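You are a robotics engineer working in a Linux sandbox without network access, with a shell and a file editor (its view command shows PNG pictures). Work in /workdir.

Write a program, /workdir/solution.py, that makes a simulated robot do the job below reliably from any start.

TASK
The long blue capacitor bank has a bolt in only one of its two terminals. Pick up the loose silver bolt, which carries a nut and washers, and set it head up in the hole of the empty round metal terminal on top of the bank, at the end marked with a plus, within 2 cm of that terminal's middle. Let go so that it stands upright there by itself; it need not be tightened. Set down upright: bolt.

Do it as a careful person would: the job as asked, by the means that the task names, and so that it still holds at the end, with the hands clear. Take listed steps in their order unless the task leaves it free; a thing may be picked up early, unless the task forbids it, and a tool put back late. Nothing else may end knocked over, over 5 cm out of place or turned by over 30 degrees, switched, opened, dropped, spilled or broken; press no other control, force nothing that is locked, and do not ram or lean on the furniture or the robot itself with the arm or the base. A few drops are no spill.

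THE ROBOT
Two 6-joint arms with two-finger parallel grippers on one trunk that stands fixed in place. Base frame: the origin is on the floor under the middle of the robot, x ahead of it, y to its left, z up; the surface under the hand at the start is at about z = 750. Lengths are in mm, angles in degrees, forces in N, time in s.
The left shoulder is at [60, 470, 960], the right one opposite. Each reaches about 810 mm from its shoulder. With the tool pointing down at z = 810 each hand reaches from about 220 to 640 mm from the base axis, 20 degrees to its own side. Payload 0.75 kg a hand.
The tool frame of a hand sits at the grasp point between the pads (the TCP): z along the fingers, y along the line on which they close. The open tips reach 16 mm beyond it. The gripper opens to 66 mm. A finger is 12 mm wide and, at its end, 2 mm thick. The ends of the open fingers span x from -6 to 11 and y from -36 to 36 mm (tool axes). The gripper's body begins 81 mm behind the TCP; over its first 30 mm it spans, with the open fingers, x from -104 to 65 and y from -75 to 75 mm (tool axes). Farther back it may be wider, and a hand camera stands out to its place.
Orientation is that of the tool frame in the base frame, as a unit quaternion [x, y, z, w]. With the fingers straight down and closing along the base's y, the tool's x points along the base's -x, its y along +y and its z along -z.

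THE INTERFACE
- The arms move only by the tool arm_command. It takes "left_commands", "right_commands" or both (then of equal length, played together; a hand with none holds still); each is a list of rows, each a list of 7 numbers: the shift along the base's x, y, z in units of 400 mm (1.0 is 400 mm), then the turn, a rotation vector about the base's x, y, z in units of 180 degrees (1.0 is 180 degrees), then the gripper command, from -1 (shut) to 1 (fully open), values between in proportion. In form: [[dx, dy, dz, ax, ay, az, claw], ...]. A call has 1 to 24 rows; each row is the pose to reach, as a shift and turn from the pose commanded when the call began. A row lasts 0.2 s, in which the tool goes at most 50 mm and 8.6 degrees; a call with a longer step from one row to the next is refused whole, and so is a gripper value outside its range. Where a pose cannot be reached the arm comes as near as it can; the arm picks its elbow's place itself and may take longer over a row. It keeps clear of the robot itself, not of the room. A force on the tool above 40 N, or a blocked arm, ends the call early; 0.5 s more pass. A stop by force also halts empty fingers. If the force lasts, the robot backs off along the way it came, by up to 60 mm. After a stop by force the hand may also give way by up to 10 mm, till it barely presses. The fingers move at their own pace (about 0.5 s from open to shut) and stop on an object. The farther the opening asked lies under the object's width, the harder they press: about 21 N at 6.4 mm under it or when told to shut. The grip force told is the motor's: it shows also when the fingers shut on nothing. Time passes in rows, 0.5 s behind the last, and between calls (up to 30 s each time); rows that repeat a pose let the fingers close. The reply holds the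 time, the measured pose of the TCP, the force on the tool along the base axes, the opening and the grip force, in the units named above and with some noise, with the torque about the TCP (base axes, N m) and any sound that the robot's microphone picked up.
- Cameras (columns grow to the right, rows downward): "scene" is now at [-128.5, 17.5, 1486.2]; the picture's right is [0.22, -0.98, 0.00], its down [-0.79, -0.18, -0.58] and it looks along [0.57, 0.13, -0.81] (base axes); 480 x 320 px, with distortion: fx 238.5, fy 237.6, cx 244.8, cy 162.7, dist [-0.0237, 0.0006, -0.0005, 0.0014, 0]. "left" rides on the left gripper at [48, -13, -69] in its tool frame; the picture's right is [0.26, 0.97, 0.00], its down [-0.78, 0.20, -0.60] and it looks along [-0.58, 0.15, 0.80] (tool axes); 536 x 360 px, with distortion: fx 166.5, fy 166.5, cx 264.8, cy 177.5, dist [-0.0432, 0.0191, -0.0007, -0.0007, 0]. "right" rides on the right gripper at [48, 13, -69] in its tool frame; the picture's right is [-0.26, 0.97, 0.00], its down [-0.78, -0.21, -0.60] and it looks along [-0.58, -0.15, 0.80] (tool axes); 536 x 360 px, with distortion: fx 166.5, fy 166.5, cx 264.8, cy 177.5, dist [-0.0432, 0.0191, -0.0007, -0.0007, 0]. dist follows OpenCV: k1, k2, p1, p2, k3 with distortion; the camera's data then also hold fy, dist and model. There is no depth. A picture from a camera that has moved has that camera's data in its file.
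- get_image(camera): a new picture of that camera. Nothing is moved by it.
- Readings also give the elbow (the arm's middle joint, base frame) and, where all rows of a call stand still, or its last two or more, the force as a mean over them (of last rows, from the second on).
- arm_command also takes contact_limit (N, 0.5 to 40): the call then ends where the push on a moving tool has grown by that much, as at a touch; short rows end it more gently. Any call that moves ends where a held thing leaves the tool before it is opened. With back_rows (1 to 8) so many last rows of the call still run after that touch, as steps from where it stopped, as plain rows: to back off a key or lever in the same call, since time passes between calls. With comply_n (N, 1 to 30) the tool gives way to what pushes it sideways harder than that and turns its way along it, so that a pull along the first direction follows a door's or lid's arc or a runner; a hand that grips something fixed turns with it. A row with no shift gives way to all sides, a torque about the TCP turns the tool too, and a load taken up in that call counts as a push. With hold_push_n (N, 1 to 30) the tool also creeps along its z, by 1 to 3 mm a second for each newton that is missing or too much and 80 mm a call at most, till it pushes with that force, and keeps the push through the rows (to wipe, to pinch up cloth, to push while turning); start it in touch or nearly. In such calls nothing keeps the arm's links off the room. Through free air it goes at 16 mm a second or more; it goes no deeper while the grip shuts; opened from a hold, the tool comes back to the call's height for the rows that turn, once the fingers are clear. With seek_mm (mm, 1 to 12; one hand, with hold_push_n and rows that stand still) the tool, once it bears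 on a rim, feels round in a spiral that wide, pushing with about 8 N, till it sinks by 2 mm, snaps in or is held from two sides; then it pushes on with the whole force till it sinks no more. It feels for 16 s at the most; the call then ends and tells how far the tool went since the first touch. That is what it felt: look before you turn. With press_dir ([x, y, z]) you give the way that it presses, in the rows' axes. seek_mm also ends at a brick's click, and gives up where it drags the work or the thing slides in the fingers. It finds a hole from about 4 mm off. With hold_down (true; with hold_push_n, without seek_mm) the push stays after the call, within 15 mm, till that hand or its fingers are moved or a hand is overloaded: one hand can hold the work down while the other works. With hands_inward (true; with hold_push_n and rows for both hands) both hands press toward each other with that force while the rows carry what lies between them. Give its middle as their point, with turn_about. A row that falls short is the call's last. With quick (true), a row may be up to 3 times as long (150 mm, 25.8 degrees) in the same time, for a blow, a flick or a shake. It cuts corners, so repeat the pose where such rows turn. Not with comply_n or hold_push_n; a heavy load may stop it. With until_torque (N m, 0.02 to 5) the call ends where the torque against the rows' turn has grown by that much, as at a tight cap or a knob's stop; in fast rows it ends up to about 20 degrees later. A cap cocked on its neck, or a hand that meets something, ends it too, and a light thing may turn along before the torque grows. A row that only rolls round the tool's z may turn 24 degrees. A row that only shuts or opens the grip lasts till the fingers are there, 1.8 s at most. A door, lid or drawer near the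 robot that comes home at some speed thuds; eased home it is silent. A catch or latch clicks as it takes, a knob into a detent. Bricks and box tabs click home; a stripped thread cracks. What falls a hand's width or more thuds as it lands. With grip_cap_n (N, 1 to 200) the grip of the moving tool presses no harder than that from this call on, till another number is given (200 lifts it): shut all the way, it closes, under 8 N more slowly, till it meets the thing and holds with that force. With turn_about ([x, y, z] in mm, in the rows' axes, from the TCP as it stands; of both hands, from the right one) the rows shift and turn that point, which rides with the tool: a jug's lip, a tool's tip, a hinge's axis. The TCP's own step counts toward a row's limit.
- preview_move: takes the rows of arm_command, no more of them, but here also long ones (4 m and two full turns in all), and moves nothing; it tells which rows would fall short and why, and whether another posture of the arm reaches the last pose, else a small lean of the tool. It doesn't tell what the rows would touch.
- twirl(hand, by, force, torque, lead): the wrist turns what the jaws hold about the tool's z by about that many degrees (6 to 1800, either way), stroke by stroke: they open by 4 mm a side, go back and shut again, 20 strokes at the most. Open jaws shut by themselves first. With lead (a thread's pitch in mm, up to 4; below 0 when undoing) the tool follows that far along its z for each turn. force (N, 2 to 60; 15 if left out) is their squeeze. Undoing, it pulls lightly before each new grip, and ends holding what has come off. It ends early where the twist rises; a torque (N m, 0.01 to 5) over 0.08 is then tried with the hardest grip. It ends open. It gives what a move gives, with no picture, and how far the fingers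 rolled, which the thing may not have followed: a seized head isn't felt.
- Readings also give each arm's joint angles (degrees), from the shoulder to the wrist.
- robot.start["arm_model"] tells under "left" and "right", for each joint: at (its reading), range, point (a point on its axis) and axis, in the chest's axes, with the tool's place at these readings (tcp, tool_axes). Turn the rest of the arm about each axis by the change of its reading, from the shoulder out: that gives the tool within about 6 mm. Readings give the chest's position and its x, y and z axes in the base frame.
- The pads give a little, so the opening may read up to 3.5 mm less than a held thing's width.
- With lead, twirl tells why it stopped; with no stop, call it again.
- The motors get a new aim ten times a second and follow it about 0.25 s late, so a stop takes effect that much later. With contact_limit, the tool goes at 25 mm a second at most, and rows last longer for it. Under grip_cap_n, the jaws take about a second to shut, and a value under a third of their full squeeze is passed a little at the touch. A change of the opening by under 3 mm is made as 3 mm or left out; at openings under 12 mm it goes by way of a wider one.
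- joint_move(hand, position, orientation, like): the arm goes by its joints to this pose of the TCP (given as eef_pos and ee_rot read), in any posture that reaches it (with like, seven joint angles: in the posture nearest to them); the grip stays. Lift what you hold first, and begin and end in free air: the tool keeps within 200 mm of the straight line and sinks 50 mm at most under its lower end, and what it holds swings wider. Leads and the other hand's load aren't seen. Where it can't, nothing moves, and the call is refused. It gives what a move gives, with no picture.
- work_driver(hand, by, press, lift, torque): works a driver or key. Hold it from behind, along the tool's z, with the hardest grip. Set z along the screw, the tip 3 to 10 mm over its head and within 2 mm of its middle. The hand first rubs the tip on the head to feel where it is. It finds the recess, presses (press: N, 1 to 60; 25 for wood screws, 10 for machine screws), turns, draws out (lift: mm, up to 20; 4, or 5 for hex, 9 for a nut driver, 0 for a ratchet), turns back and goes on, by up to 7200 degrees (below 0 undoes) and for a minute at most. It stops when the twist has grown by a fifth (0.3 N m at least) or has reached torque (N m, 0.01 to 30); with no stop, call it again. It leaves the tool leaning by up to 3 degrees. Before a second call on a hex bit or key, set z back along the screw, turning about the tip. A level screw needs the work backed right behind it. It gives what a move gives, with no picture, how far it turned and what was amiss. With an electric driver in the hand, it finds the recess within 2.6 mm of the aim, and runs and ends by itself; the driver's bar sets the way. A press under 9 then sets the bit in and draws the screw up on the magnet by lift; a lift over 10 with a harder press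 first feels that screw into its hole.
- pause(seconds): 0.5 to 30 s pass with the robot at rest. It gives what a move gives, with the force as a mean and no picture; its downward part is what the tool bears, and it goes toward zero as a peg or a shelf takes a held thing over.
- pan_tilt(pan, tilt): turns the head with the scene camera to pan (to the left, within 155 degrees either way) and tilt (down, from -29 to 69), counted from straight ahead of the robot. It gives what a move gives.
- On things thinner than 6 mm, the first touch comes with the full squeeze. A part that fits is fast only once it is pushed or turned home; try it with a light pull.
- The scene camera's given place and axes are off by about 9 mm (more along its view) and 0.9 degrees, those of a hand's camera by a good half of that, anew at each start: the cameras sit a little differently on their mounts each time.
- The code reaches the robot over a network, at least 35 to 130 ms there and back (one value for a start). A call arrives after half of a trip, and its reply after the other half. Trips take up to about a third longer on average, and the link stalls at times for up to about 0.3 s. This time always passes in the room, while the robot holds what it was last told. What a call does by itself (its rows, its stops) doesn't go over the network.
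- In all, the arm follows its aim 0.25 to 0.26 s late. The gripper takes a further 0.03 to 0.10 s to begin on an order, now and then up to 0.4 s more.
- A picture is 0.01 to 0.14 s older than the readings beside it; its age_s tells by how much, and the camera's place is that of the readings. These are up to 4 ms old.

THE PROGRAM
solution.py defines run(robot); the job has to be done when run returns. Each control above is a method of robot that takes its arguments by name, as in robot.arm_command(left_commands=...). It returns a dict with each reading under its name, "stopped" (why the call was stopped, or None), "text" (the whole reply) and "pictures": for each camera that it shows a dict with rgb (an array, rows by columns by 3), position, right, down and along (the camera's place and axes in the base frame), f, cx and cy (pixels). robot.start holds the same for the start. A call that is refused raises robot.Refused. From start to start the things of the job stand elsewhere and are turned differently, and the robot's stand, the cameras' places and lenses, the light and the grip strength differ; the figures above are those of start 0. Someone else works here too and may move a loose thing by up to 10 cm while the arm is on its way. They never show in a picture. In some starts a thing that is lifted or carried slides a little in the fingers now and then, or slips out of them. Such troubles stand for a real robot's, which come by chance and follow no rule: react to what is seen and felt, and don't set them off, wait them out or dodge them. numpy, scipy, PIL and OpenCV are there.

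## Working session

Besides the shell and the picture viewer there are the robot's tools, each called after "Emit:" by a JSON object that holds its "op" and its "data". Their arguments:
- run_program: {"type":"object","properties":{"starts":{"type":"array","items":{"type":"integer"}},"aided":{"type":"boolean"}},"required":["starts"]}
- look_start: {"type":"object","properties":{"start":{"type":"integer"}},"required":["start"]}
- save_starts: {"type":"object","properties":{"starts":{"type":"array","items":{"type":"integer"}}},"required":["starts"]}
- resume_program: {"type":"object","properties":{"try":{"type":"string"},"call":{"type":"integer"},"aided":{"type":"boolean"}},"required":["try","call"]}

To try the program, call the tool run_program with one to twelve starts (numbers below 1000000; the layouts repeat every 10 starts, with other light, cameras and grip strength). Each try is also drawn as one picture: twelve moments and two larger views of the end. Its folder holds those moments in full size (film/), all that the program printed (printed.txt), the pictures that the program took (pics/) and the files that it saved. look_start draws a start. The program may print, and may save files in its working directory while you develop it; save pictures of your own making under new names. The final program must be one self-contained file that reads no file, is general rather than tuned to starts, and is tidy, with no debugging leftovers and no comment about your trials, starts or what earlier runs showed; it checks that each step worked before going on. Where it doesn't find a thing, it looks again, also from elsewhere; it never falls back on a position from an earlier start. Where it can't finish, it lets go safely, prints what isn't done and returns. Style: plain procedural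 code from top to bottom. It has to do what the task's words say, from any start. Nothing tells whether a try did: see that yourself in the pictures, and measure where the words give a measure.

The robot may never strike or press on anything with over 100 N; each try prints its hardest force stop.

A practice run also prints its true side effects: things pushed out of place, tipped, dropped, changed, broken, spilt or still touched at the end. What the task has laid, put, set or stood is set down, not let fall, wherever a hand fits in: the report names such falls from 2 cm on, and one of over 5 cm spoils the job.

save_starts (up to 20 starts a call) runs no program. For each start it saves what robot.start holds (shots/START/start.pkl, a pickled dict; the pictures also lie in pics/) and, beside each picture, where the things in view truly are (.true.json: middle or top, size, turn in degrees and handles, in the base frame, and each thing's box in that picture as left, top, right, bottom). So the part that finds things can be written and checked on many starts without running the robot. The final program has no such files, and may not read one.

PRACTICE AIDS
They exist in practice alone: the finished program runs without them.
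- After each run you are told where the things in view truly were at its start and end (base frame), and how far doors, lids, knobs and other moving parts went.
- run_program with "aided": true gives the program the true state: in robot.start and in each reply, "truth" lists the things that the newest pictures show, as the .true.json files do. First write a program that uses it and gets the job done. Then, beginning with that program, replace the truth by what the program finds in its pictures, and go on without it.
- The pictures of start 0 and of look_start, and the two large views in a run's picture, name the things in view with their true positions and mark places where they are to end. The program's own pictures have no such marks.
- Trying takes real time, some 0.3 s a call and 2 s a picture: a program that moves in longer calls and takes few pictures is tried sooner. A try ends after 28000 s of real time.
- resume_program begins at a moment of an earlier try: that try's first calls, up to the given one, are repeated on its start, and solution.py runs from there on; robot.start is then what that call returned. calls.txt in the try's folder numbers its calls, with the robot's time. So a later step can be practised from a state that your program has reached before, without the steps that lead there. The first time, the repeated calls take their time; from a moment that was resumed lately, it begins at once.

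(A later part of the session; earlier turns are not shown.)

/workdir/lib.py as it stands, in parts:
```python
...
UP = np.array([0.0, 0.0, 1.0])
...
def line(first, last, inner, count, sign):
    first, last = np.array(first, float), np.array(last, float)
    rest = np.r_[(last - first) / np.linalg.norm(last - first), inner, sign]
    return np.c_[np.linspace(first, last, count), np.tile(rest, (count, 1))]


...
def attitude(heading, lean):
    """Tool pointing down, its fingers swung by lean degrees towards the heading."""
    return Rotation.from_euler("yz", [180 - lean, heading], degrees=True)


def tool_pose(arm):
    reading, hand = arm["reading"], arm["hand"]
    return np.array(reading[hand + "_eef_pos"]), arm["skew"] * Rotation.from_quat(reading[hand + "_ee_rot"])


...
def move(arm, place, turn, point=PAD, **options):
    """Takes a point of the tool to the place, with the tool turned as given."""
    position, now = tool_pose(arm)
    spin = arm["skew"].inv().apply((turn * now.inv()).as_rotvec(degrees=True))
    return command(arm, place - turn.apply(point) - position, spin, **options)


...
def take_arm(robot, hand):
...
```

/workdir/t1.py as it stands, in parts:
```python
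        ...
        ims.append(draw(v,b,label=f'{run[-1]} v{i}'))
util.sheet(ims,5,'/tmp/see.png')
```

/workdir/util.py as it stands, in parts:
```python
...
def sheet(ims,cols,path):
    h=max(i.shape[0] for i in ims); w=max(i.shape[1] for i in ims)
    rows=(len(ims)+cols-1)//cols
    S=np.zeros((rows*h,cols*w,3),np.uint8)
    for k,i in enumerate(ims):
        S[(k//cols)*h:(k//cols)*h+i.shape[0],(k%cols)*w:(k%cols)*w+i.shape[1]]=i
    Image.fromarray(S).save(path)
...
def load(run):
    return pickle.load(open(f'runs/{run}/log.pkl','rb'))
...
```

```bash
cd /workdir && cat > nt.sh <<'EOF'
#!/bin/bash
grep -v survey runs/$1/notes.txt | sed -e 's/ score=[0-9.]*//' -e 's/washer=/w=/; s/head=/h=/; s/support=/s=/; s/tip=//; s/axis=//' | cut -c1-${2:-200}
EOF
chmod +x nt.sh; ./nt.sh 010_start1 | tail -n +5; echo;  ./nt.sh 010_start4 300| tail -n +5
```

```text
#12 v2    truth [[302.0 -20.0 776.0] 0 [750.0 802.0]] [[0.000 0.000 1.0] -0.200]
#12 v3 bolt {[300.2 -16.8 749.4] [0.036 0.007 0.999] w=0.867 h=1.0 s=0.816}
#12 v3 gap 100 [5.9 0.287 -98.9]
#14 v3    truth [[302.0 -20.0 776.0] 0 [750.0 802.0]] [[0.000 0.000 1.0] -0.200]
#14 v4 bolt {[305.9 -16.1 745.4] [0.014 0.014 1.000] w=0.500 h=1.0 s=0.592}
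#14 v4 gap 55 [1.7 4.5 -60.6]
#17 v4    truth [[302.0 -20.0 776.0] 0 [750.0 802.0]] [[0.000 0.000 1.0] -0.200]
#17 v5 bolt {[306.5 -16.1 750.3] [-0.003 -0.010 1.000] w=0.783 h=0.964 s=0.837}
#17 v5 gap 30 [0.185 -25.9 -27.9]
#20 v5    truth [[302.0 -20.0 776.0] 0 [750.0 802.0]] [[0.000 0.000 1.0] -0.200]
#20 v6 bolt {[303.8 -16.8 749.6] [0.003 0.021 1.000] w=0.733 h=0.964 s=0.827}
#20 v6 gap 30 [-2.9 24.5 -31.8]
#23 v6    truth [[302.0 -20.0 776.0] 0 [750.0 802.0]] [[0.000 0.000 1.0] -0.200]
#23 v7 bolt {[306.7 -14.4 753.5] [-0.290 -0.161 0.944] w=0.517 h=0.107 s=0.398}
#23 v7 gap 25 [-0.487 -0.464 -24.4]
#28 v7    truth [[302.0 -20.0 776.0] 0 [750.0 802.0]] [[0.000 0.000 1.0] -0.200]
#28 v8 bolt {[302.6 -17.3 754.4] [0.069 0.114 0.991] w=0.600 h=0.214 s=0.449}
#28 v8 gap 10 [0.283 0.201 -10.1]
#28 v8 down [0.283 0.201 -10.1]
#29 v8 down [0.621 -0.364 -6.9]
#30 v8 down [1.1 1.4 -4.9]
#31 v8 down [-0.667 2.9 -4.6]
#32 v8 down [-1.3 1.2 -1.8]
#33 v8 down [-1.6 -1.3 0.423]
#34 v8    truth [[302.0 -20.0 776.0] 0 [750.0 802.0]] [[0.000 0.000 1.0] -0.200]
#34 v9 bolt {[304.4 -16.1 750.9] [-0.004 -0.006 1.000] w=0.867 h=0.786 s=0.806}
#34 v9 at [0.913 0.637 46.3]
#35 v9 opening 17.0 3.7
#36 v9    truth [[302.0 -19.0 776.0] 1 [750.0 802.0]] [[0.000 0.030 1.0] -0.200]
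#36 v10 bolt {[303.6 -15.9 750.9] [-0.006 0.024 1.000] w=0.667 h=0.607 s=0.622}
#37 v10 opening 16.3 30.4
#38 v10    truth [[301.0 -19.0 776.0] 1 [750.0 802.0]] [[0.000 0.010 1.0] -0.200]
#38 v11 bolt {[303.2 -15.4 751.6] [-0.020 0.010 1.000] w=0.633 h=0.536 s=0.571}
#38 v11 held [9.6 -1.5 60.4]
#40 v11    truth [[297.0 -11.0 789.0] 1 [763.0 815.0]] [[0.000 0.020 1.0] -0.200]
#40 v12 bolt {[297.9 -8.4 766.8] [-0.039 0.029 0.999] w=0.517 h=0.321 s=0.449}
#41 v12 opening 15.9
#42 v12    truth [[305.0 -30.0 1000.0] 5 [973.0 1027.0]] [[-0.020 0.080 1.0] -0.200]
#42 v13 bolt {[307.8 -28.7 976.1] [-0.029 0.074 0.997] w=0.850 h=0.464 s=0.755}
#43 v13 opening 15.5
#44 v13    truth [[361.0 211.0 971.0] 1 [945.0 997.0]] [[0.010 -0.010 1.0] -0.200]
#44 v14 terminal {middle=[365.2 207.3 891.5] [0.014 0.026 1.000] rim=0.750 hole=1.0}
#47 v14    truth [[363.0 240.0 943.0] 1 [917.0 969.0]] [[-0.020 -0.010 1.0] -0.200]
#47 v15 bolt {[363.4 240.6 917.3] [0.016 0.037 0.999] w=0.900 h=0.250 s=0.653}
#47 v15 terminal {middle=[366.7 206.8 891.1] [-0.023 0.041 0.999] rim=1.0 hole=1.0}
#47 v15 held [11.5 -0.236 65.5] [-0.162 0.033 -0.986]
#50 v15    truth [[366.0 239.0 931.0] 1 [905.0 957.0]] [[-0.020 -0.010 1.0] -0.200]
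#50 v16 bolt {[367.5 239.5 906.1] [0.009 0.046 0.999] w=0.883 h=0.250 s=0.643}
#50 v16 terminal {middle=[366.8 206.9 890.9] [-0.022 0.039 0.999] rim=1.0 hole=1.0}
#50 v16 held [11.5 -0.256 65.3] [-0.160 0.035 -0.986]
#53 v16    truth [[366.0 173.0 927.0] 1 [901.0 953.0]] [[-0.010 -0.020 1.0] -0.200]
#53 v17 bolt {[365.9 175.1 903.6] [0.054 0.028 0.998] w=1.0 h=0.143 s=0.724}
#53 v17 terminal {middle=[362.6 207.5 892.4] [0.015 -0.006 1.000] rim=1.0 hole=1.0}
#53 v17 held [12.4 -0.308 63.5] [-0.195 0.026 -0.981]
#54 v17 STOPPED stopped in row 3 (left hand): the held thing left the tool; the commanded pose is now the measured one
#54 v17 TEXT stopped in row 3 (left hand): the held thing left the tool; the commanded pose is now the measured one
#54 v17 miss [0.278 -3.3 4.0] [0.700 -0.900 -0.100]
#55 v17 miss [0.088 -0.925 -4.3] [11.3 -11.7 2.1]
#56 v17    truth [[367.0 179.0 913.0] 25 [884.0 942.0]] [[0.060 -0.410 0.910] 0.000]
#57 v18 TEXT the left tool went since the first touch: [-2.0, 3.2, -0.4]
#57 v18 miss [-0.424 0.978 -47.8] [3.3 2.3 16.6] 0.000
#58 v18    truth [[368.0 176.0 913.0] 25 [884.0 942.0]] [[0.040 -0.420 0.910] 0.000]
#58 v19 bolt {[367.8 203.5 833.2] [0.166 0.033 0.986] w=0.200 h=0.393 s=0.235}
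#59 v19 STOPPED stopped in row 1 (left hand): the force on the tool passed its limit at 40 N (the readings are from after the stop); the commanded pose is now the measured one
#59 v19 TEXT stops so far: 1, the hardest at 40 N
#59 v19 TEXT stopped in row 1 (left hand): the force on the tool passed its limit at 40 N (the readings are from after the stop); the commanded pose is now the measured one
#60 v19    truth [[372.0 164.0 913.0] 25 [884.0 942.0]] [[0.050 -0.410 0.910] 0.000]
#60 v20 bolt {[364.4 211.1 851.8] [-0.169 -0.004 0.986] w=0.217 h=0.321 s=0.224}
#61 v20 TEXT stops so far: 1, the hardest at 40 N
#62 v20    truth [[372.0 164.0 913.0] 25 [884.0 942.0]] [[0.050 -0.410 0.910] 0.000]
#62 v21 bolt {[375.8 193.9 867.0] [0.106 0.265 0.958] w=0.567 h=0.179 s=0.418}

#12 v2    truth [[237.0 -12.0 776.0] 0 [750.0 802.0]] [[0.000 0.000 1.0] -0.200]
#12 v3 bolt {[247.9 -1.8 747.7] [-0.015 -0.039 0.999] w=0.867 h=1.0 s=0.847}
#12 v3 gap 100 [-3.0 -11.8 -99.2]
#14 v3    truth [[237.0 -12.0 776.0] 0 [750.0 802.0]] [[0.000 0.000 1.0] -0.200]
#14 v4 bolt {[245.9 -8.1 745.6] [0.006 0.013 1.000] w=0.817 h=0.821 s=0.735}
#14 v4 gap 55 [-2.6 -2.0 -57.8]
#17 v4    truth [[237.0 -12.0 776.0] 0 [750.0 802.0]] [[0.000 0.000 1.0] -0.200]
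#17 v5 bolt {[245.4 -7.0 747.2] [-0.007 -0.014 1.000] w=0.933 h=1.0 s=0.939}
#17 v5 gap 30 [-1.1 -24.8 -27.9]
#20 v5    truth [[237.0 -12.0 776.0] 0 [750.0 802.0]] [[0.000 0.000 1.0] -0.200]
#20 v6 bolt {[245.7 -6.2 745.0] [-0.004 0.005 1.000] w=0.850 h=1.0 s=0.878}
#20 v6 gap 30 [0.502 26.7 -33.4]
#23 v6    truth [[237.0 -12.0 776.0] 0 [750.0 802.0]] [[0.000 0.000 1.0] -0.200]
#23 v7 bolt {[241.7 -8.4 752.0] [0.101 0.099 0.990] w=0.833 h=0.250 s=0.602}
#23 v7 gap 25 [-4.7 -1.8 -16.4]
#31 v7    truth [[237.0 -12.0 776.0] 0 [750.0 802.0]] [[0.000 0.000 1.0] -0.200]
#31 v8 bolt {[244.2 -7.0 749.1] [-0.031 -0.008 0.999] w=0.900 h=0.500 s=0.694}
#31 v8 gap 10 [1.8 0.688 -10.9]
#31 v8 down [1.8 0.688 -10.9]
#32 v8 down [-0.193 1.9 -11.0]
#33 v8 down [-0.127 1.8 -10.0]
#34 v8 down [0.305 -0.021 -6.4]
#35 v8 down [-0.696 -0.289 -4.4]
#36 v8 down [-0.050 -2.8 1.6]
#37 v8    truth [[237.0 -12.0 776.0] 0 [750.0 802.0]] [[0.000 0.000 1.0] -0.200]
#37 v9 bolt {[244.5 -7.1 748.9] [-0.036 -0.010 0.999] w=0.850 h=0.786 s=0.745}
#37 v9 at [-0.273 3.0 46.6]
#38 v9 opening 16.0 6.5
#39 v9    truth [[239.0 -10.0 776.0] 6 [749.0 803.0]] [[0.060 0.080 0.990] -0.200]
#39 v10 bolt {[244.4 -7.0 748.6] [0.044 0.075 0.996] w=0.683 h=0.679 s=0.633}
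#40 v10 opening 14.7 32.5
#41 v10    truth [[239.0 -10.0 776.0] 6 [749.0 803.0]] [[0.060 0.090 0.990] -0.200]
#41 v11 bolt {[244.6 -7.0 748.3] [0.039 0.084 0.996] w=0.683 h=0.464 s=0.561}
#41 v11 held [8.9 -2.7 61.8]
#42 v11 STOPPED stopped in row 4 (left hand): the held thing left the tool; the commanded pose is now the measured one
#42 v11 TEXT heard: thud, thud
#42 v11 TEXT stopped in row 4 (left hand): the held thing left the tool; the commanded pose is now the measured one
#43 v11    truth [[46.0 173.0 57.0] 97 [42.0 72.0]] None
#43 v12 bolt {[236.5 -3.5 767.2] [0.023 0.151 0.988] w=0.283 h=0.286 s=0.255}
#44 v12 opening 0.000
#45 v12    truth [[46.0 173.0 57.0] 98 [42.0 73.0]] None
#45 v13 bolt {[237.3 -10.1 983.6] [0.074 -0.036 0.997] w=0.100 h=0.321 s=0.153}
#46 v13 opening 0.000
#47 v13    truth [[46.0 173.0 57.0] 98 [42.0 73.0]] None
#47 v14 terminal {middle=[319.5 213.0 890.9] [0.017 -0.006 1.000] rim=1.0 hole=1.0}
#50 v14    truth [[46.0 173.0 57.0] 98 [42.0 73.0]] None
#50 v15 bolt {[314.7 246.4 943.9] [-0.090 -0.032 0.995] w=0.167 h=0.357 s=0.204}
#50 v15 terminal {middle=[319.2 212.1 889.8] [-0.001 -0.011 1.000] rim=1.0 hole=0.917}
#53 v15    truth [[46.0 173.0 57.0] 98 [42.0 73.0]] None
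#53 v16 bolt {[320.3 243.7 917.5] [-0.109 0.053 0.993] w=0.217 h=0.357 s=0.245}
#53 v16 terminal {middle=[319.7 211.5 889.0] [-0.008 0.002 1.000] rim=1.0 hole=1.0}
#56 v16    truth [[46.0 173.0 57.0] 98 [42.0 73.0]] None
#56 v17 bolt {[318.8 182.7 906.4] [0.045 -0.002 0.999] w=0.217 h=0.357 s=0.276}
#56 v17 terminal {middle=[318.3 211.8 891.3] [-0.016 -0.046 0.999] rim=1.0 hole=1.0}
#59 v17 miss [-0.012 0.517 12.4] [9.3 -13.1 1.2]
#60 v17 miss [1.3 1.4 10.6] [10.4 -10.3 2.5]
#61 v17 miss [-0.431 -0.268 9.9] [7.2 -7.5 2.7]
#62 v17 miss [0.228 -0.252 9.8] [3.8 -3.9 3.9]
#63 v17 miss [0.837 0.194 9.7] [-1.9 3.0 1.8]
#64 v17 miss [-0.070 -0.046 6.9] [-3.3 3.4 3.5]
#65 v17 miss [0.663 -1.1 5.7] [1.0 -0.300 6.4]
#66 v17 miss [-0.378 -0.230 1.1] [-1.8 2.7 2.5]
#67 v17    truth [[46.0 173.0 57.0] 98 [42.0 73.0]] None
#68 v18 STOPPED stopped in row 4 (left hand): it sank and bears again, or is held from two sides; the commanded pose is now the measured one
#68 v18 TEXT the left tool went since the first touch: [0.4, 0.5, -1.2]
#68 v18 TEXT stopped in row 4 (left hand): it sank and bears again, or is held from two sides; the commanded pose is now the measured one
#68 v18 miss [1.1 -1.7 -44.6] [0.300 1.4 1.5] 0.000
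#69 v18    truth [[46.0 173.0 57.0] 98 [42.0 73.0]] None
#69 v19 bolt {[318.3 210.5 842.1] [0.145 0.084 0.986] w=0.217 h=0.286 s=0.224}
#71 v19    truth [[46.0 173.0 57.0] 98 [42.0 73.0]] None
#71 v20 bolt {[321.4 209.0 858.8] [-0.299 -0.139 0.944] w=0.117 h=0.357 s=0.173}
#73 v20    truth [[46.0 173.0 57.0] 98 [42.0 73.0]] None
#73 v21 bolt {[334.2 220.1 843.3] [0.030 -0.121 0.992] w=0.833 h=0.036 s=0.531}
```

```bash
cd /workdir && python - <<'EOF'
import pickle, numpy as np
s=pickle.load(open('shots/0/start.pkl','rb'))
print([k for k in s])
import pprint; pprint.pprint(s['arm_model']['left'],width=160)
print(s['left_joint angles'], s['chest position'], s['chest axes'], s['left_eef_pos'], s['left_ee_rot'])
EOF
ls; head -c 1500 runs/006_start3/solution.py
```

```text
['stopped', 'text', 'clock', 'left_eef_pos', 'left_ee_rot', 'left_force', 'left_torque', 'left_opening', 'left_gripper_force', 'left_joint angles', 'left_elbow', 'right_eef_pos', 'right_ee_rot', 'right_force', 'right_torque', 'right_opening', 'right_gripper_force', 'right_joint angles', 'right_elbow', 'chest position', 'chest axes', 'head pan, tilt', 'pictures', 'arm_model']
{'at': [19.63, -10.0, 0.0, 81.57, -0.15, 108.95, 19.6],
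 'axis': [[0.0, 0.0, -1.0],
          [0.336, 0.9419, 0.0],
          [0.0, 0.0, 0.0],
          [0.336, 0.9419, 0.0],
          [-0.8935, 0.3188, -0.3162],
          [0.3352, 0.9421, 0.0025],
          [0.0077, -0.0054, 1.0]],
 'point': [[60.0, 470.0, -48.0],
           [60.0, 470.0, 0.0],
           [60.0, 470.0, 0.0],
           [66.2, 467.8, 305.8],
           [244.9, 404.0, 369.0],
           [334.2, 372.2, 400.6],
           [333.4, 372.7, 295.9]],
 'range': [[-175.0, 175.0], [-104.0, 70.0], [0.0, 0.0], [2.0, 178.0], [-175.0, 175.0], [-105.0, 126.0], [-175.0, 175.0]],
 'slides': [False, False, False, False, False, False, False],
 'tcp': [332.8, 373.2, 200.9],
 'tool_axes': [[-1.0, -0.0011, 0.0069], [-0.0011, 1.0, 0.0054], [-0.0069, 0.0054, -1.0]]}
[19.6, -10.0, 0.0, 81.6, -0.2, 108.9, 19.6] [-0.1, 0.2, 959.9] [[1.0, 0.0, 0.0], [0.0, 1.0, 0.0], [0.0, 0.0, 1.0]] [332.6, 373.2, 1160.8] [-0.001, 1.0, 0.003, -0.003]
bfit.py
boltfit.py
core.py
dev.py
edges.py
exp.py
exp2.py
fba.pkl
fba.py
lib.py
ls_truth.py
m0.png
m1.png
nt.sh
pics
runs
see.py
shim.py
shots
solution.py
start0
t1.py
tfit.py
util.py
z.png
z.py
z2.png
zoom.py
import numpy as np, pickle
from scipy.spatial.transform import Rotation as R
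DOWN=R.from_quat([0,1,0,0])
def att(az,tilt): return R.from_euler('z',az,degrees=True)*R.from_euler('y',-tilt,degrees=True)*DOWN
def run(robot):
    r=robot.start; out=[]
    if r['right_eef_pos'][1]>-300: robot.arm_command(right_commands=[[0,-k*0.1,0,0,0,0,1] for k in range(1,10)])
    p=np.array(r['left_eef_pos']); q=R.from_quat(r['left_ee_rot'])
    rng=np.random.default_rng(1)
    for base in ([330,210,1020],[270,20,990]):
      for k in range(9):
        pos=np.array(base)+rng.uniform(-22,22,3); rot=R.from_rotvec(rng.uniform(-5,5,3),degrees=True)*att(0,15)
        d=pos-p; w=(rot*q.inv()).as_rotvec(degrees=True)
        n=int(max(np.ceil(np.linalg.norm(d)/30),np.ceil(np.linalg.norm(w)/6),1))
        rs=[robot.arm_command(left_commands=[[*(d*k/n/400),*(w*k/n/180),1] for k in range(1,n+1)])]
        p,q=pos,rot
        for t in (0.5,0.5,2): rs.append(robot.pause(seconds=t))
        out.append((p,q.as_quat(),[{k:v for k,v in x.items() if k.startswith('left') or k=='clock'} for x in rs]))
    pickle.dump((robot.start['arm_model'],out),open('steps.pkl','wb'))
```

```bash
cd /workdir && cat > kin.py <<'EOF'
def jacobian(arm):
    """The TCP's shift (mm) and turn (degrees) for one degree of each joint, as columns."""
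    model, reading = arm["model"], arm["reading"]
    changes = np.array(reading[arm["hand"] + "_joint angles"]) - model["at"]
    turn, shift, joints = Rotation.from_matrix(np.transpose(reading["chest axes"])), np.zeros(3), []
    for axis, point, change in zip(model["axis"], model["point"], changes):
        if np.any(axis):
            axis, point = turn.apply(axis), turn.apply(point) + shift
            step = Rotation.from_rotvec(change * axis, degrees=True)
            turn, shift = step * turn, step.apply(shift - point) + point
            joints.append((axis, point))
    tcp = turn.apply(model["tcp"]) + shift
    return np.array([np.r_[np.radians(np.cross(axis, tcp - point)), axis] for axis, point in joints]).T
EOF
cat > exp3.py <<'EOF'
def run(robot):
    right = take_arm(robot, "right")
    if tool_pose(right)[0][1] > -350:
        move(right, np.array([330.0, -420.0, 1060.0]), attitude(0, 0))
    arm = take_arm(robot, "left"); arm["model"] = robot.start["arm_model"]["left"]
    aim = list(tool_pose(arm))
    def go(p, r, n, rest=0):
        d = p - aim[0]; w = (r * aim[1].inv()).as_rotvec(degrees=True)
        rows = [[*(d * min(k / n, 1) / 400), *(w * min(k / n, 1) / 180), 1] for k in range(1, n + rest + 1)]
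        arm["reading"] = robot.arm_command(left_commands=rows); aim[:] = p, r
    go(np.array([aim[0][0], aim[0][1], 1150.0]), aim[1], 6)
    out = []
    for base in ([270.0, 0.0, 1000.0],):
        base = np.array(base); R0 = attitude(0, 8)
        go(base + 100 * UP, R0, 14); go(base, R0, 4, 3)
        J = jacobian(arm)
        amp = np.array([0.6, 1.6, 0.9, 0.8, 0.8, 0.8])
        seq = np.r_[np.linspace(0, 1, 7), np.linspace(1, -1, 15)[1:], np.linspace(-1, 1, 15)[1:], 1, 1, 1, 1, 0.4, 0.4, 0.4, -1, -1, -1, -0.4, -0.4, 1, 1, 0.4, 0.4]
        for s in seq:
            x = J @ (amp * s)
            go(base + x[:3], Rotation.from_rotvec(x[3:], degrees=True) * R0, 1, 1)
            p, r = tool_pose(arm)
            out.append((amp * s, np.linalg.solve(J, np.r_[p - base, (r * R0.inv()).as_rotvec(degrees=True)]), arm["reading"]["left_joint angles"], arm["reading"]["clock"], arm["reading"]["left_force"], arm["reading"]["left_torque"], list(arm["reading"]["left_ee_rot"])))
    _pk.dump((J, out), open("steps.pkl", "wb"))
EOF
cat lib.py kin.py exp3.py shim.py > solution.py
```

```text
(no output)
```

Emit:
{"op": "run_program", "data": {"starts": [4], "aided": true}}

```text
start 4: the program ran to its end; ended at 63 s after 55 calls; force stops 0; side effects: none; picture: runs/011_start4/film.png
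truly, at the start (base frame, mm): plus terminal bolt middle [237.0, -12.0, 776.0], turned -114.0 degrees; supercapacitor bank middle [335.0, 49.0, 821.0], turned -82.0 degrees; minus terminal bolt middle [359.0, -117.0, 919.0], turned -82.0 degrees; minus terminal nut middle [359.0, -117.0, 900.0], turned to 90.0 degrees (shut 0.0, open 12470.0); minus terminal washer middle [359.0, -117.0, 894.0], slid to -0.0 (shut 0.0, open 43.0); plus terminal nut middle [237.0, -12.0, 765.0], turned to 90.0 degrees (shut 0.0, open 7862.0); plus terminal washer middle [237.0, -12.0, 758.0], slid to -0.2 (shut 0.0, open 27.0); fan rotor middle [246.0, 428.0, 858.0], turned to -0.0 degrees (shut 0.0, open 360.0); adapter minus wire middle [430.0, 66.0, 752.0]; black meter lead middle [466.0, 22.0, 762.0]; red meter lead middle [468.0, 43.0, 764.0]; pliers handle middle [267.0, -197.0, 756.0], turned to 5.0 degrees (shut 0.0, open 34.0); red banana plug middle [504.0, -49.0, 783.0], turned -97.0 degrees; black banana plug middle [501.0, -68.0, 783.0], turned -97.0 degrees; pliers middle [288.0, -199.0, 756.0], turned 81.0 degrees; hand fan middle [246.0, 428.0, 831.0], turned 51.0 degrees
truly, at the end (base frame, mm): plus terminal bolt middle [237.0, -12.0, 776.0], turned -114.0 degrees; supercapacitor bank middle [335.0, 49.0, 821.0], turned -82.0 degrees; minus terminal bolt middle [359.0, -117.0, 919.0], turned -82.0 degrees; minus terminal nut middle [359.0, -117.0, 900.0], turned to 90.0 degrees (shut 0.0, open 12470.0); minus spring washer middle [359.0, -117.0, 896.0], slid to 0.3 (shut 0.0, open 44.0); minus terminal washer middle [359.0, -117.0, 894.0], slid to -0.0 (shut 0.0, open 43.0); plus terminal nut middle [237.0, -12.0, 765.0], turned to 90.0 degrees (shut 0.0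, open 7862.0); plus terminal washer middle [237.0, -12.0, 758.0], slid to -0.2 (shut 0.0, open 27.0); adapter minus wire middle [430.0, 66.0, 752.0]; pliers handle middle [267.0, -197.0, 756.0], turned to 5.0 degrees (shut 0.0, open 34.0); pliers middle [288.0, -199.0, 756.0], turned 81.0 degrees; black meter lead middle [466.0, 22.0, 762.0]; red meter lead middle [468.0, 43.0, 764.0]; adapter plus wire middle [414.0, 140.0, 754.0]; red banana plug middle [504.0, -49.0, 783.0], turned -97.0 degrees; black banana plug middle [501.0, -68.0, 783.0], turned -97.0 degrees
truly, parts that move: minus terminal nut turns from 0 (shut) to 12470 (open) degrees: 90 at the start, 90 to 90 on the way, 90 at the end; minus terminal washer slides from 0 (shut) to 43 (open) mm: -0 at the start, -0 to -0 on the way, -0 at the end; plus terminal nut turns from 0 (shut) to 7862 (open) degrees: 90 at the start, 90 to 90 on the way, 90 at the end; plus terminal washer slides from 0 (shut) to 27 (open) mm: -0.2 at the start, -0.2 to -0.2 on the way, -0.2 at the end; fan rotor turns from 0 (shut) to 360 (open) degrees: -0 at the start, -0 to -0 on the way, -0 at the end; pliers handle turns from 0 (shut) to 34 (open) degrees: 5 at the start, 5 to 5 on the way, 5 at the end; black alligator clip lever turns from 0 (shut) to 38 (open) degrees: -0 at the start, -0 to -0 on the way, -0 at the end; minus spring washer slides from 0 (shut) to 44 (open) mm: 0.3 at the start, 0.3 to 0.3 on the way, 0.3 at the end
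```

```bash
cd /workdir && python - <<'EOF'
import pickle, numpy as np
np.set_printoptions(precision=2,suppress=True,linewidth=200,floatmode='fixed')
J,out=pickle.load(open('runs/011_start4/steps.pkl','rb'))
print(J)
print(out[0][6], out[0][3],out[1][3])
prev=out[0][1]
for c,m,q,t,f,tq,_ in out:
    print(f'{c[1]/1.6:5.2f}', 'step',m-prev,'lag',c-m); prev=m
EOF
```

```text
[[-8.18  0.13 -1.27 -3.22 -1.25 -0.00]
 [-3.69 -0.35  3.27 -1.24  3.25  0.00]
 [-0.00 -8.96 -5.29 -0.48 -0.05 -0.00]
 [ 0.00  0.93  0.93 -0.36  0.92 -0.13]
 [ 0.00  0.36  0.36  0.93  0.36 -0.03]
 [-1.00  0.00 -0.00  0.01  0.14  0.99]]
[0.002, 0.998, 0.017, 0.068] 11.7 12.7
 0.00 step [0.00 0.00 0.00 0.00 0.00 0.00] lag [-0.01 -1.50 -0.95  0.52  0.56  0.00]
 0.17 step [ 0.09 -0.03  0.01 -0.00  0.03  0.09] lag [ 0.00 -1.21 -0.81  0.65  0.66  0.05]
 0.33 step [ 0.11  0.04 -0.08  0.28  0.28  0.07] lag [-0.00 -0.98 -0.58  0.51  0.51  0.11]
 0.50 step [ 0.14 -0.00  0.55  0.09 -0.11  0.30] lag [-0.05 -0.71 -0.97  0.56  0.75 -0.05]
 0.67 step [ 0.17 -0.08  0.15  0.13  0.23  0.04] lag [-0.12 -0.37 -0.98  0.56  0.65  0.04]
 0.83 step [ 0.19 -0.00  0.05 -0.04  0.09  0.19] lag [-0.21 -0.10 -0.88  0.74  0.69 -0.02]
 1.00 step [ 0.08 -0.04  0.54  0.34 -0.11  0.11] lag [-0.19  0.20 -1.27  0.53  0.94  0.01]
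 0.86 step [-0.00  0.06 -0.04 -0.02  0.35 -0.03] lag [-0.27 -0.08 -1.35  0.43  0.48 -0.08]
 0.71 step [ 0.01 -0.01 -0.32 -0.02  0.07 -0.02] lag [-0.37 -0.30 -1.17  0.34  0.29 -0.18]
 0.57 step [-0.01  0.03 -0.24 -0.20 -0.24  0.00] lag [-0.45 -0.56 -1.05  0.42  0.41 -0.30]
 0.43 step [ 0.01  0.07 -0.17 -0.28 -0.13  0.02] lag [-0.54 -0.86 -1.01  0.59  0.43 -0.43]
 0.29 step [-0.06 -0.09 -0.18  0.00  0.25 -0.10] lag [-0.57 -1.00 -0.96  0.47  0.06 -0.45]
 0.14 step [-0.13  0.03 -0.17 -0.13 -0.17 -0.12] lag [-0.52 -1.26 -0.92  0.49  0.12 -0.44]
 0.00 step [-0.06 -0.08 -0.03 -0.02 -0.16 -0.06] lag [-0.55 -1.40 -1.02  0.40  0.16 -0.50]
-0.14 step [-0.10 -0.03 -0.11 -0.07 -0.65 -0.17] lag [-0.53 -1.61 -1.04  0.35  0.70 -0.44]
-0.29 step [-0.15  0.05 -0.24  0.07  0.32 -0.19] lag [-0.47 -1.88 -0.93  0.17  0.27 -0.37]
-0.43 step [-0.03 -0.22  0.20 -0.25 -0.33 -0.00] lag [-0.52 -1.89 -1.26  0.30  0.48 -0.48]
-0.57 step [-0.17  0.04 -0.52 -0.02  0.20 -0.22] lag [-0.43 -2.16 -0.87  0.21  0.17 -0.38]
-0.71 step [ 0.03 -0.09 -0.65 -0.33 -0.00 -0.00] lag [-0.55 -2.30 -0.36  0.42  0.06 -0.49]
-0.86 step [-0.10 -0.35 -0.05  0.06 -0.07 -0.00] lag [-0.54 -2.17 -0.44  0.24  0.02 -0.60]
-1.00 step [-0.08 -0.38  0.17 -0.05 -0.31 -0.18] lag [-0.55 -2.02 -0.73  0.18  0.21 -0.53]
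-0.86 step [-0.00 -0.02 -0.01 -0.11 -0.01 -0.00] lag [-0.46 -1.76 -0.59  0.40  0.34 -0.41]
-0.71 step [-0.02 -0.06  0.15  0.11 -0.05 -0.02] lag [-0.35 -1.47 -0.62  0.41  0.51 -0.28]
-0.57 step [ 0.01 -0.01 -0.06  0.02  0.33 -0.02] lag [-0.28 -1.23 -0.43  0.50  0.29 -0.15]
-0.43 step [ 0.04  0.02 -0.05  0.17  0.22  0.02] lag [-0.23 -1.02 -0.25  0.44  0.18 -0.05]
-0.29 step [-0.00 -0.01  0.66  0.02 -0.38  0.18] lag [-0.14 -0.79 -0.78  0.53  0.68 -0.12]
-0.14 step [ 0.17 -0.01  0.06  0.13  0.27  0.15] lag [-0.22 -0.55 -0.71  0.51  0.53 -0.15]
 0.00 step [-0.03 -0.03  0.02  0.11  0.05 -0.04] lag [-0.11 -0.29 -0.61  0.52  0.59  0.00]
 0.14 step [ 0.18 -0.02  0.03  0.05  0.53  0.14] lag [-0.20 -0.04 -0.51  0.59  0.18 -0.02]
 0.29 step [0.12 0.07 0.17 0.14 0.08 0.24] lag [-0.23  0.12 -0.55  0.57  0.21 -0.14]
 0.43 step [ 0.14  0.02  0.03  0.15 -0.10  0.14] lag [-0.28  0.33 -0.45  0.54  0.42 -0.17]
 0.57 step [0.03 0.01 0.23 0.02 0.02 0.04] lag [-0.22  0.55 -0.55  0.63  0.51 -0.10]
 0.71 step [0.09 0.17 0.27 0.05 0.08 0.11] lag [-0.22  0.61 -0.69  0.69  0.55 -0.09]
 0.86 step [ 0.04  0.58 -0.07  0.35  0.50  0.02] lag [-0.18  0.26 -0.49  0.46  0.16 -0.00]
 1.00 step [ 0.01 -0.01  0.29  0.06 -0.13  0.04] lag [-0.10  0.49 -0.65  0.51  0.41  0.08]
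 1.00 step [ 0.01 -0.03  0.13 -0.00 -0.10  0.02] lag [-0.11  0.52 -0.78  0.51  0.51  0.06]
 1.00 step [ 0.03 -0.03  0.10 -0.00 -0.07  0.04] lag [-0.14  0.55 -0.89  0.51  0.58  0.02]
 1.00 step [-0.03  0.03 -0.00  0.11  0.01 -0.03] lag [-0.11  0.52 -0.88  0.40  0.57  0.05]
 1.00 step [ 0.01  0.05 -0.04 -0.04  0.10  0.00] lag [-0.12  0.48 -0.84  0.44  0.47  0.05]
 0.40 step [-0.07  0.00 -0.08 -0.39 -0.21 -0.16] lag [-0.41 -0.49 -1.31  0.35  0.20 -0.27]
 0.40 step [-0.05 -0.03 -0.03  0.04 -0.05  0.06] lag [-0.35 -0.46 -1.27  0.31  0.25 -0.33]
 0.40 step [ 0.04  0.02 -0.14 -0.11  0.08  0.03] lag [-0.39 -0.48 -1.14  0.41  0.17 -0.36]
-1.00 step [-0.92 -0.52 -1.49 -0.79 -1.17 -1.40] lag [-0.31 -2.19 -0.91  0.09  0.22 -0.08]
-1.00 step [ 0.01  0.07 -0.24 -0.11  0.13 -0.01] lag [-0.32 -2.26 -0.67  0.19  0.09 -0.07]
-1.00 step [-0.03 -0.05 -0.01  0.04 -0.05 -0.03] lag [-0.28 -2.21 -0.66  0.15  0.14 -0.04]
-0.40 step [ 0.05 -0.09  0.02  0.22  0.20  0.60] lag [ 0.03 -1.16 -0.14  0.41  0.42 -0.15]
-0.40 step [ 0.01 -0.07  0.13 -0.00 -0.06  0.02] lag [ 0.01 -1.09 -0.27  0.41  0.48 -0.18]
 1.00 step [1.03 0.91 0.89 1.08 1.21 0.79] lag [-0.17  0.23  0.09  0.45  0.39  0.16]
 1.00 step [-0.01  0.10 -0.10  0.07  0.15  0.09] lag [-0.16  0.14  0.19  0.38  0.24  0.06]
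 0.40 step [ 0.03 -0.03  0.18 -0.51 -0.10  0.07] lag [-0.55 -0.80 -0.53  0.41 -0.14 -0.48]
 0.40 step [ 0.01 -0.09  0.10 -0.07 -0.16  0.02] lag [-0.56 -0.71 -0.64  0.48  0.02 -0.50]
```

```bash
cd /workdir && python - <<'EOF'
import pickle, numpy as np
import matplotlib; matplotlib.use('Agg')
import matplotlib.pyplot as plt
np.set_printoptions(precision=2,suppress=True,linewidth=200,floatmode='fixed')
J,out=pickle.load(open('runs/011_start4/steps.pkl','rb'))
C=np.array([o[0] for o in out]); M=np.array([o[1] for o in out]); Q=np.array([o[2] for o in out])[:,[0,1,3,4,5,6]]
Js=np.r_[np.degrees(J[:3])/1000,J[3:]]
T=np.array([Js.T@np.r_[o[4],o[5]] for o in out])
fig,ax=plt.subplots(4,3,figsize=(18,13))
for j in range(6):
    a=ax.flat[j]; a.plot(C[:,j],'k.-'); a.plot(M[:,j],'r.-'); a.plot(Q[:,j]-Q[:,j].mean()+M[:,j].mean(),'g.'); a.plot(-T[:,j]/np.std(T[:,j])*np.std(C[:,j]-M[:,j]),'b-'); a.set_title(f'J{j+1} tau sd {np.std(T[:,j]):.2f}'); a.grid()
    a=ax.flat[6+j]; a.plot((C@J.T)[:,j],'k.-'); a.plot((M@J.T)[:,j],'r.-'); a.grid()
plt.tight_layout(); plt.savefig('/tmp/see.png',dpi=85)
EOF
```

```text
Traceback (most recent call last):
  File "<stdin>", line 2, in <module>
ModuleNotFoundError: No module named 'matplotlib'
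```

View /tmp/see.png

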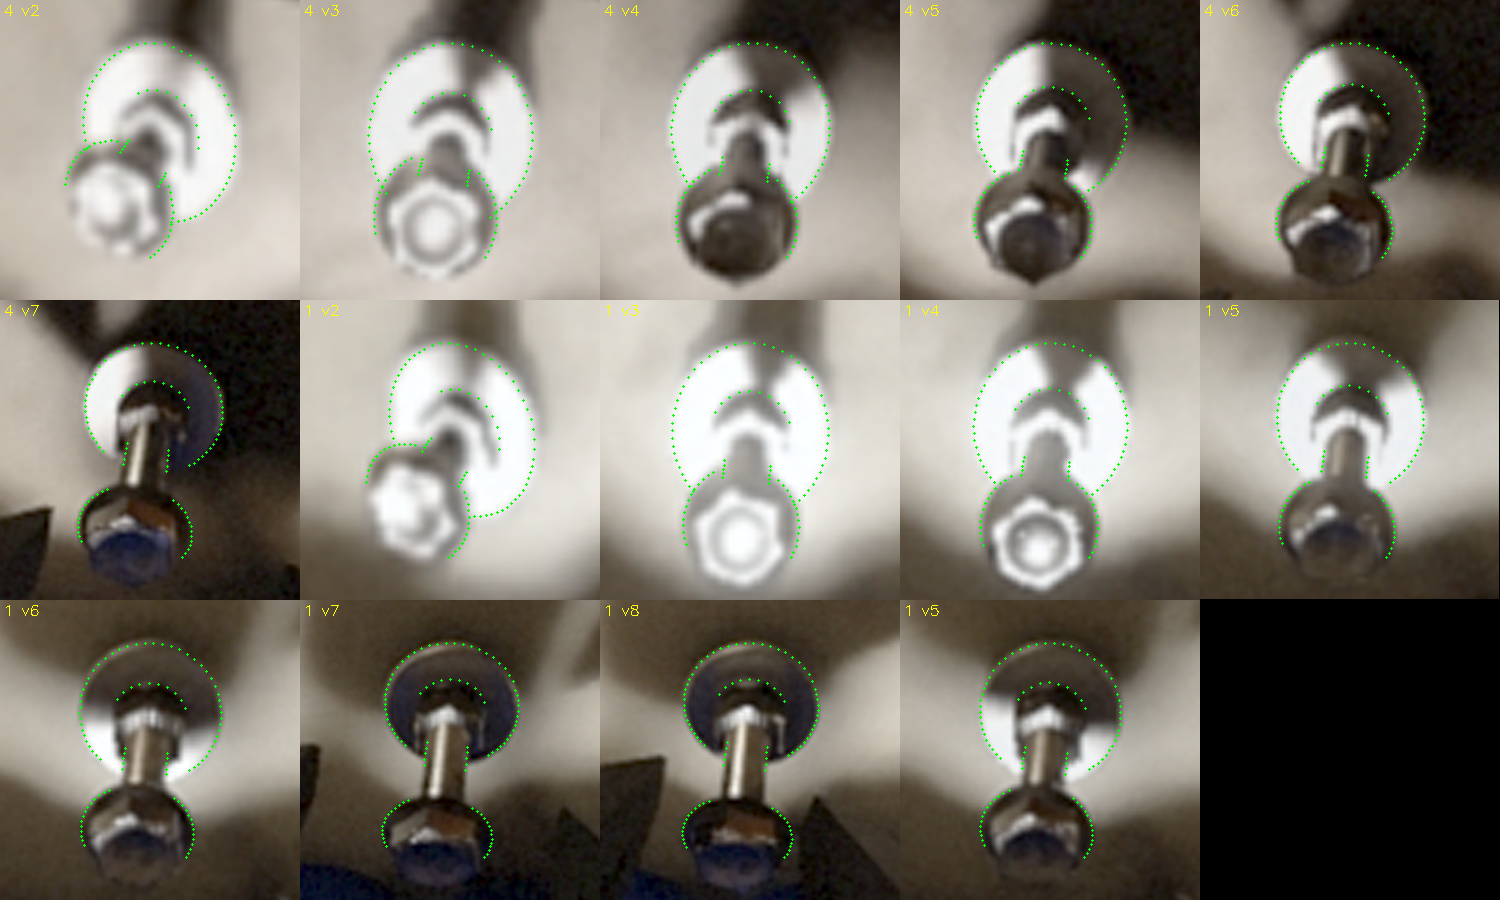

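```bash
cd /workdir && cat >> util.py <<'EOF'
def plot(series,title='',w=520,h=260):
    im=np.full((h,w,3),255,np.uint8); allv=np.concatenate([np.asarray(s,float) for s in series]); lo,hi=allv.min(),allv.max()
    cols=[(0,0,0),(220,0,0),(0,160,0),(0,0,255),(200,0,200)]
    y=lambda v:int(h-10-(v-lo)/(hi-lo+1e-9)*(h-30))
    cv2.line(im,(0,y(0)),(w,y(0)),(200,200,200),1)
    for s,c in zip(series,cols):
        pts=np.array([[int(10+i*(w-20)/(len(s)-1)),y(v)] for i,v in enumerate(s)])
        cv2.polylines(im,[pts],False,c,1,cv2.LINE_AA)
        for p in pts: cv2.circle(im,tuple(map(int,p)),2,c,-1)
    cv2.putText(im,f'{title} [{lo:.2f},{hi:.2f}]',(5,14),0,0.5,(0,0,0),1); return im
EOF
python - <<'EOF'
import pickle, numpy as np, util
J,out=pickle.load(open('runs/011_start4/steps.pkl','rb'))
C=np.array([o[0] for o in out]); M=np.array([o[1] for o in out]); Q=np.array([o[2] for o in out])[:,[0,1,3,4,5,6]]
Js=np.r_[np.degrees(J[:3])/1000,J[3:]]
T=np.array([Js.T@np.r_[o[4],o[5]] for o in out])
ims=[util.plot([C[:,j],M[:,j]-M[:,j].mean(),Q[:,j]-Q[:,j].mean(),-T[:,j]/np.std(T[:,j])*np.std(C[:,j]-M[:,j])],f'J{j+1} tau sd {np.std(T[:,j]):.2f}') for j in range(6)]
ims+=[util.plot([(C@J.T)[:,j],((M-M.mean(0))@J.T)[:,j]],'xyzabc'[j]) for j in range(6)]
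util.sheet(ims,3,'/tmp/see.png')
EOF
```

```text
(no output)
```

View /tmp/see.png

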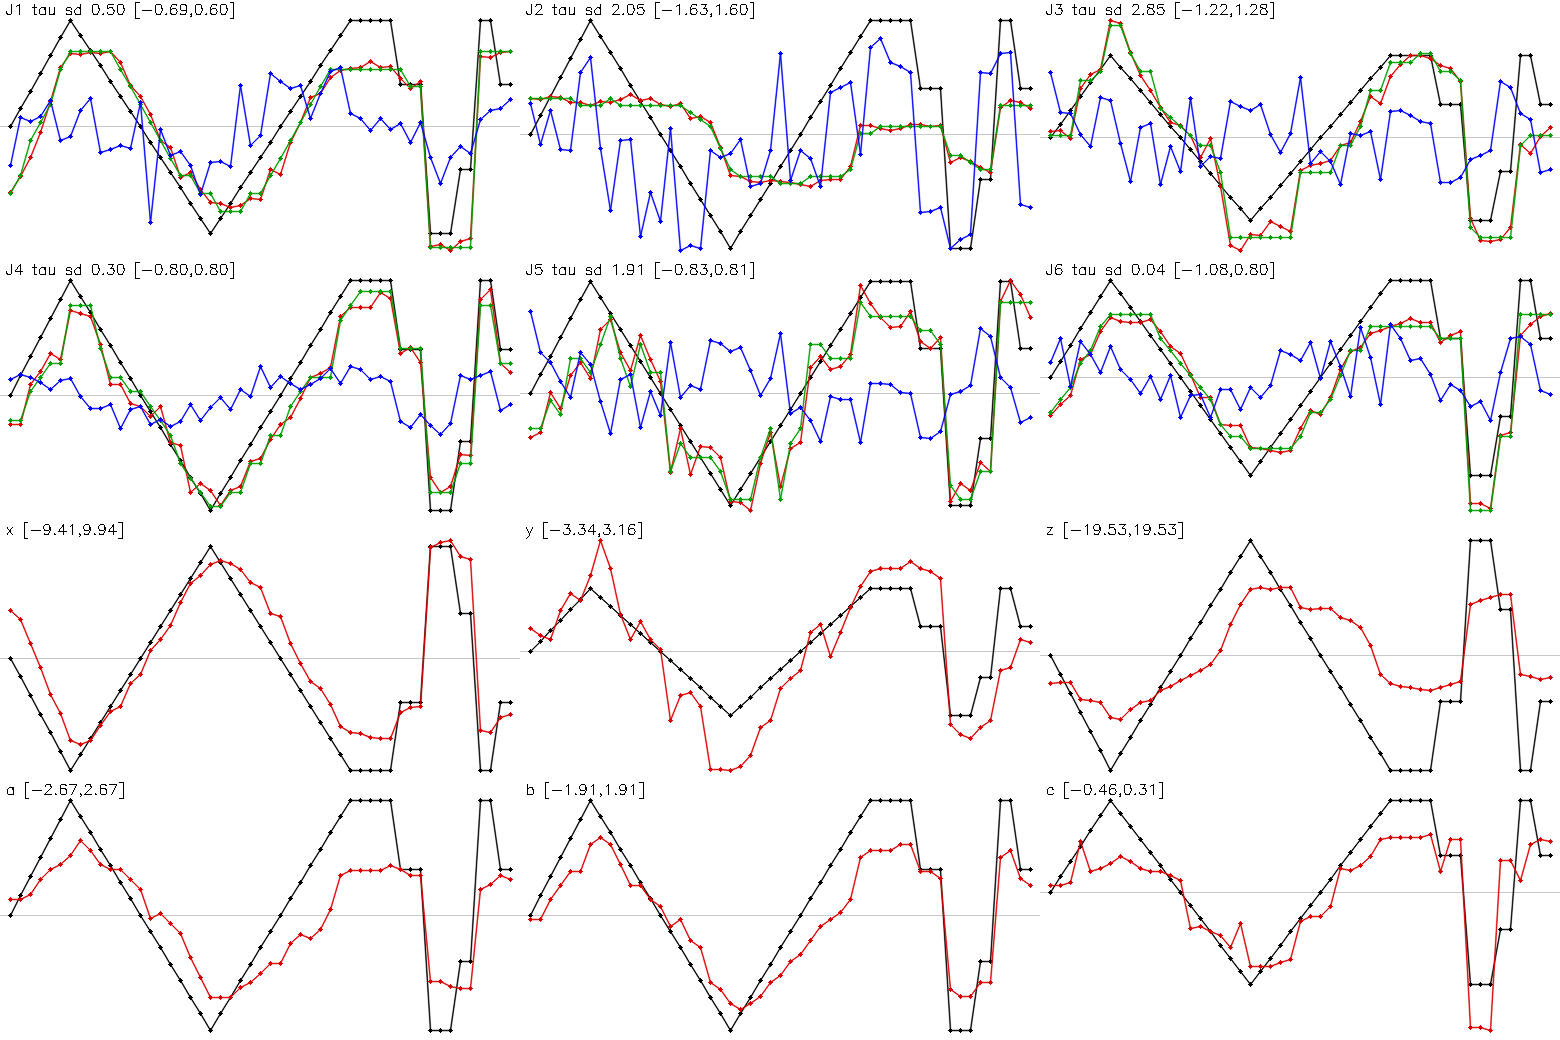

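```bash
cd /workdir && cat > exp3.py <<'EOF'
def run(robot):
    right = take_arm(robot, "right")
    if tool_pose(right)[0][1] > -350:
        move(right, np.array([330.0, -420.0, 1060.0]), attitude(0, 0))
    arm = take_arm(robot, "left"); arm["model"] = robot.start["arm_model"]["left"]
    aim = list(tool_pose(arm))
    def go(p, r, n, rest=0):
        d = p - aim[0]; w = (r * aim[1].inv()).as_rotvec(degrees=True)
        rows = [[*(d * min(k / n, 1) / 400), *(w * min(k / n, 1) / 180), 1] for k in range(1, n + rest + 1)]
        arm["reading"] = robot.arm_command(left_commands=rows); aim[:] = p, r
    go(np.array([aim[0][0], aim[0][1], 1150.0]), aim[1], 6)
    out = []
    base = np.array([330.0, 200.0, 980.0]); R0 = attitude(0, 8)
    go(base + 100 * UP, R0, 14); go(base, R0, 4, 3)
    J = jacobian(arm)
    def at(q, n=1, rest=1):
        x = J @ q
        go(base + x[:3], Rotation.from_rotvec(x[3:], degrees=True) * R0, n, rest)
        p, r = tool_pose(arm)
        out.append((q.copy(), np.linalg.solve(J, np.r_[p - base, (r * R0.inv()).as_rotvec(degrees=True)]), arm["reading"]["left_joint angles"], arm["reading"]["clock"], arm["reading"]["left_force"], p - base))
    amp = np.array([0.6, 2.0, 1.0, 0.6, 0.6, 0.6])
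    for s in (1, -0.8, 0.6, -0.4, 0.2, 0, 0): at(amp * s)
    for j, a in ((4, 0.7), (0, 0.5), (2, 1.0), (1, 2.0)):
        for s in np.r_[np.linspace(0, 1, 11)[1:], np.linspace(1, -1, 15)[1:], -0.5, 0]:
            q = np.zeros(6); q[j] = a * s
            at(q)
    _pk.dump((J, out), open("steps.pkl", "wb"))
EOF
cat lib.py kin.py exp3.py shim.py > solution.py
```

```text
(no output)
```

Emit:
{"op": "run_program", "data": {"starts": [4], "aided": true}}

```text
start 4: the program ran to its end; ended at 124 s after 115 calls; force stops 0; side effects: none; picture: runs/012_start4/film.png
truly, at the start (base frame, mm): plus terminal bolt middle [237.0, -12.0, 776.0], turned -114.0 degrees; supercapacitor bank middle [335.0, 49.0, 821.0], turned -82.0 degrees; minus terminal bolt middle [359.0, -117.0, 919.0], turned -82.0 degrees; minus terminal nut middle [359.0, -117.0, 900.0], turned to 90.0 degrees (shut 0.0, open 12470.0); minus terminal washer middle [359.0, -117.0, 894.0], slid to -0.0 (shut 0.0, open 43.0); plus terminal nut middle [237.0, -12.0, 765.0], turned to 90.0 degrees (shut 0.0, open 7862.0); plus terminal washer middle [237.0, -12.0, 758.0], slid to -0.2 (shut 0.0, open 27.0); fan rotor middle [246.0, 428.0, 858.0], turned to -0.0 degrees (shut 0.0, open 360.0); adapter minus wire middle [430.0, 66.0, 752.0]; black meter lead middle [466.0, 22.0, 762.0]; red meter lead middle [468.0, 43.0, 764.0]; pliers handle middle [267.0, -197.0, 756.0], turned to 5.0 degrees (shut 0.0, open 34.0); red banana plug middle [504.0, -49.0, 783.0], turned -97.0 degrees; black banana plug middle [501.0, -68.0, 783.0], turned -97.0 degrees; pliers middle [288.0, -199.0, 756.0], turned 81.0 degrees; hand fan middle [246.0, 428.0, 831.0], turned 51.0 degrees
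truly, at the end (base frame, mm): plus terminal bolt middle [237.0, -12.0, 776.0], turned -114.0 degrees; supercapacitor bank middle [335.0, 49.0, 821.0], turned -82.0 degrees; adapter plus wire middle [405.0, 223.0, 755.0]; red alligator clip middle [423.0, 225.0, 756.0], turned -15.0 degrees; red tape flag middle [420.0, 196.0, 752.0], turned -90.0 degrees; red alligator clip lever middle [428.0, 230.0, 756.0], turned to -0.0 degrees (shut 0.0, open 38.0); adapter plus wire middle [414.0, 140.0, 754.0]; adapter plus wire middle [352.0, 322.0, 759.0]; red clip lead middle [451.0, 140.0, 758.0]; tied hank of adapter cord middle [464.0, 175.0, 758.0], turned -90.0 degrees; red tape marker middle [355.0, 368.0, 776.0], turned -91.0 degrees; adapter cord middle [488.0, 238.0, 771.0]; fan rotor middle [246.0, 428.0, 858.0], turned to -0.0 degrees (shut 0.0, open 360.0); power adapter middle [486.0, 322.0, 791.0], turned -115.0 degrees; adapter plus wire middle [369.0, 392.0, 779.0]; adapter minus wire middle [430.0, 66.0, 752.0]
truly, parts that move: minus terminal nut turns from 0 (shut) to 12470 (open) degrees: 90 at the start, 90 to 90 on the way, 90 at the end; minus terminal washer slides from 0 (shut) to 43 (open) mm: -0 at the start, -0 to -0 on the way, -0 at the end; plus terminal nut turns from 0 (shut) to 7862 (open) degrees: 90 at the start, 90 to 90 on the way, 90 at the end; plus terminal washer slides from 0 (shut) to 27 (open) mm: -0.2 at the start, -0.2 to -0.2 on the way, -0.2 at the end; fan rotor turns from 0 (shut) to 360 (open) degrees: -0 at the start, -0 to -0 on the way, -0 at the end; pliers handle turns from 0 (shut) to 34 (open) degrees: 5 at the start, 5 to 5 on the way, 5 at the end; black alligator clip lever turns from 0 (shut) to 38 (open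) degrees: -0 at the start, -0 to -0 on the way, -0 at the end; red alligator clip lever turns from 0 (shut) to 38 (open) degrees: -0 at the start, -0 to -0 on the way, -0 at the end
```

```bash
cd /workdir && python - <<'EOF'
import pickle, numpy as np, util
J,out=pickle.load(open('runs/012_start4/steps.pkl','rb'))
print(J.round(2))
C=np.array([o[0] for o in out]); M=np.array([o[1] for o in out]); Q=np.array([o[2] for o in out])[:,[0,1,3,4,5,6]]; P=np.array([o[5] for o in out])
ims=[util.plot([C[:,j],M[:,j]-M[6,j],Q[:,j]-Q[6,j]],f'J{j+1}',w=800,h=250) for j in range(5)]
ims+=[util.plot([(C@J.T)[:,j],P[:,j]-P[6,j]],'xyzabc'[j],w=800,h=250) for j in range(3)]
util.sheet(ims,2,'/tmp/see.png')
EOF
```

```text
[[-4.68  0.3  -3.18 -2.47 -2.22 -0.  ]
 [-4.71 -0.33  3.54 -2.1   2.67  0.  ]
 [-0.   -6.63 -5.43 -0.35 -0.35 -0.  ]
 [ 0.    0.74  0.74 -0.65  0.76 -0.15]
 [ 0.    0.67  0.67  0.72  0.64  0.01]
 [-1.    0.    0.    0.25  0.11  0.99]]
```

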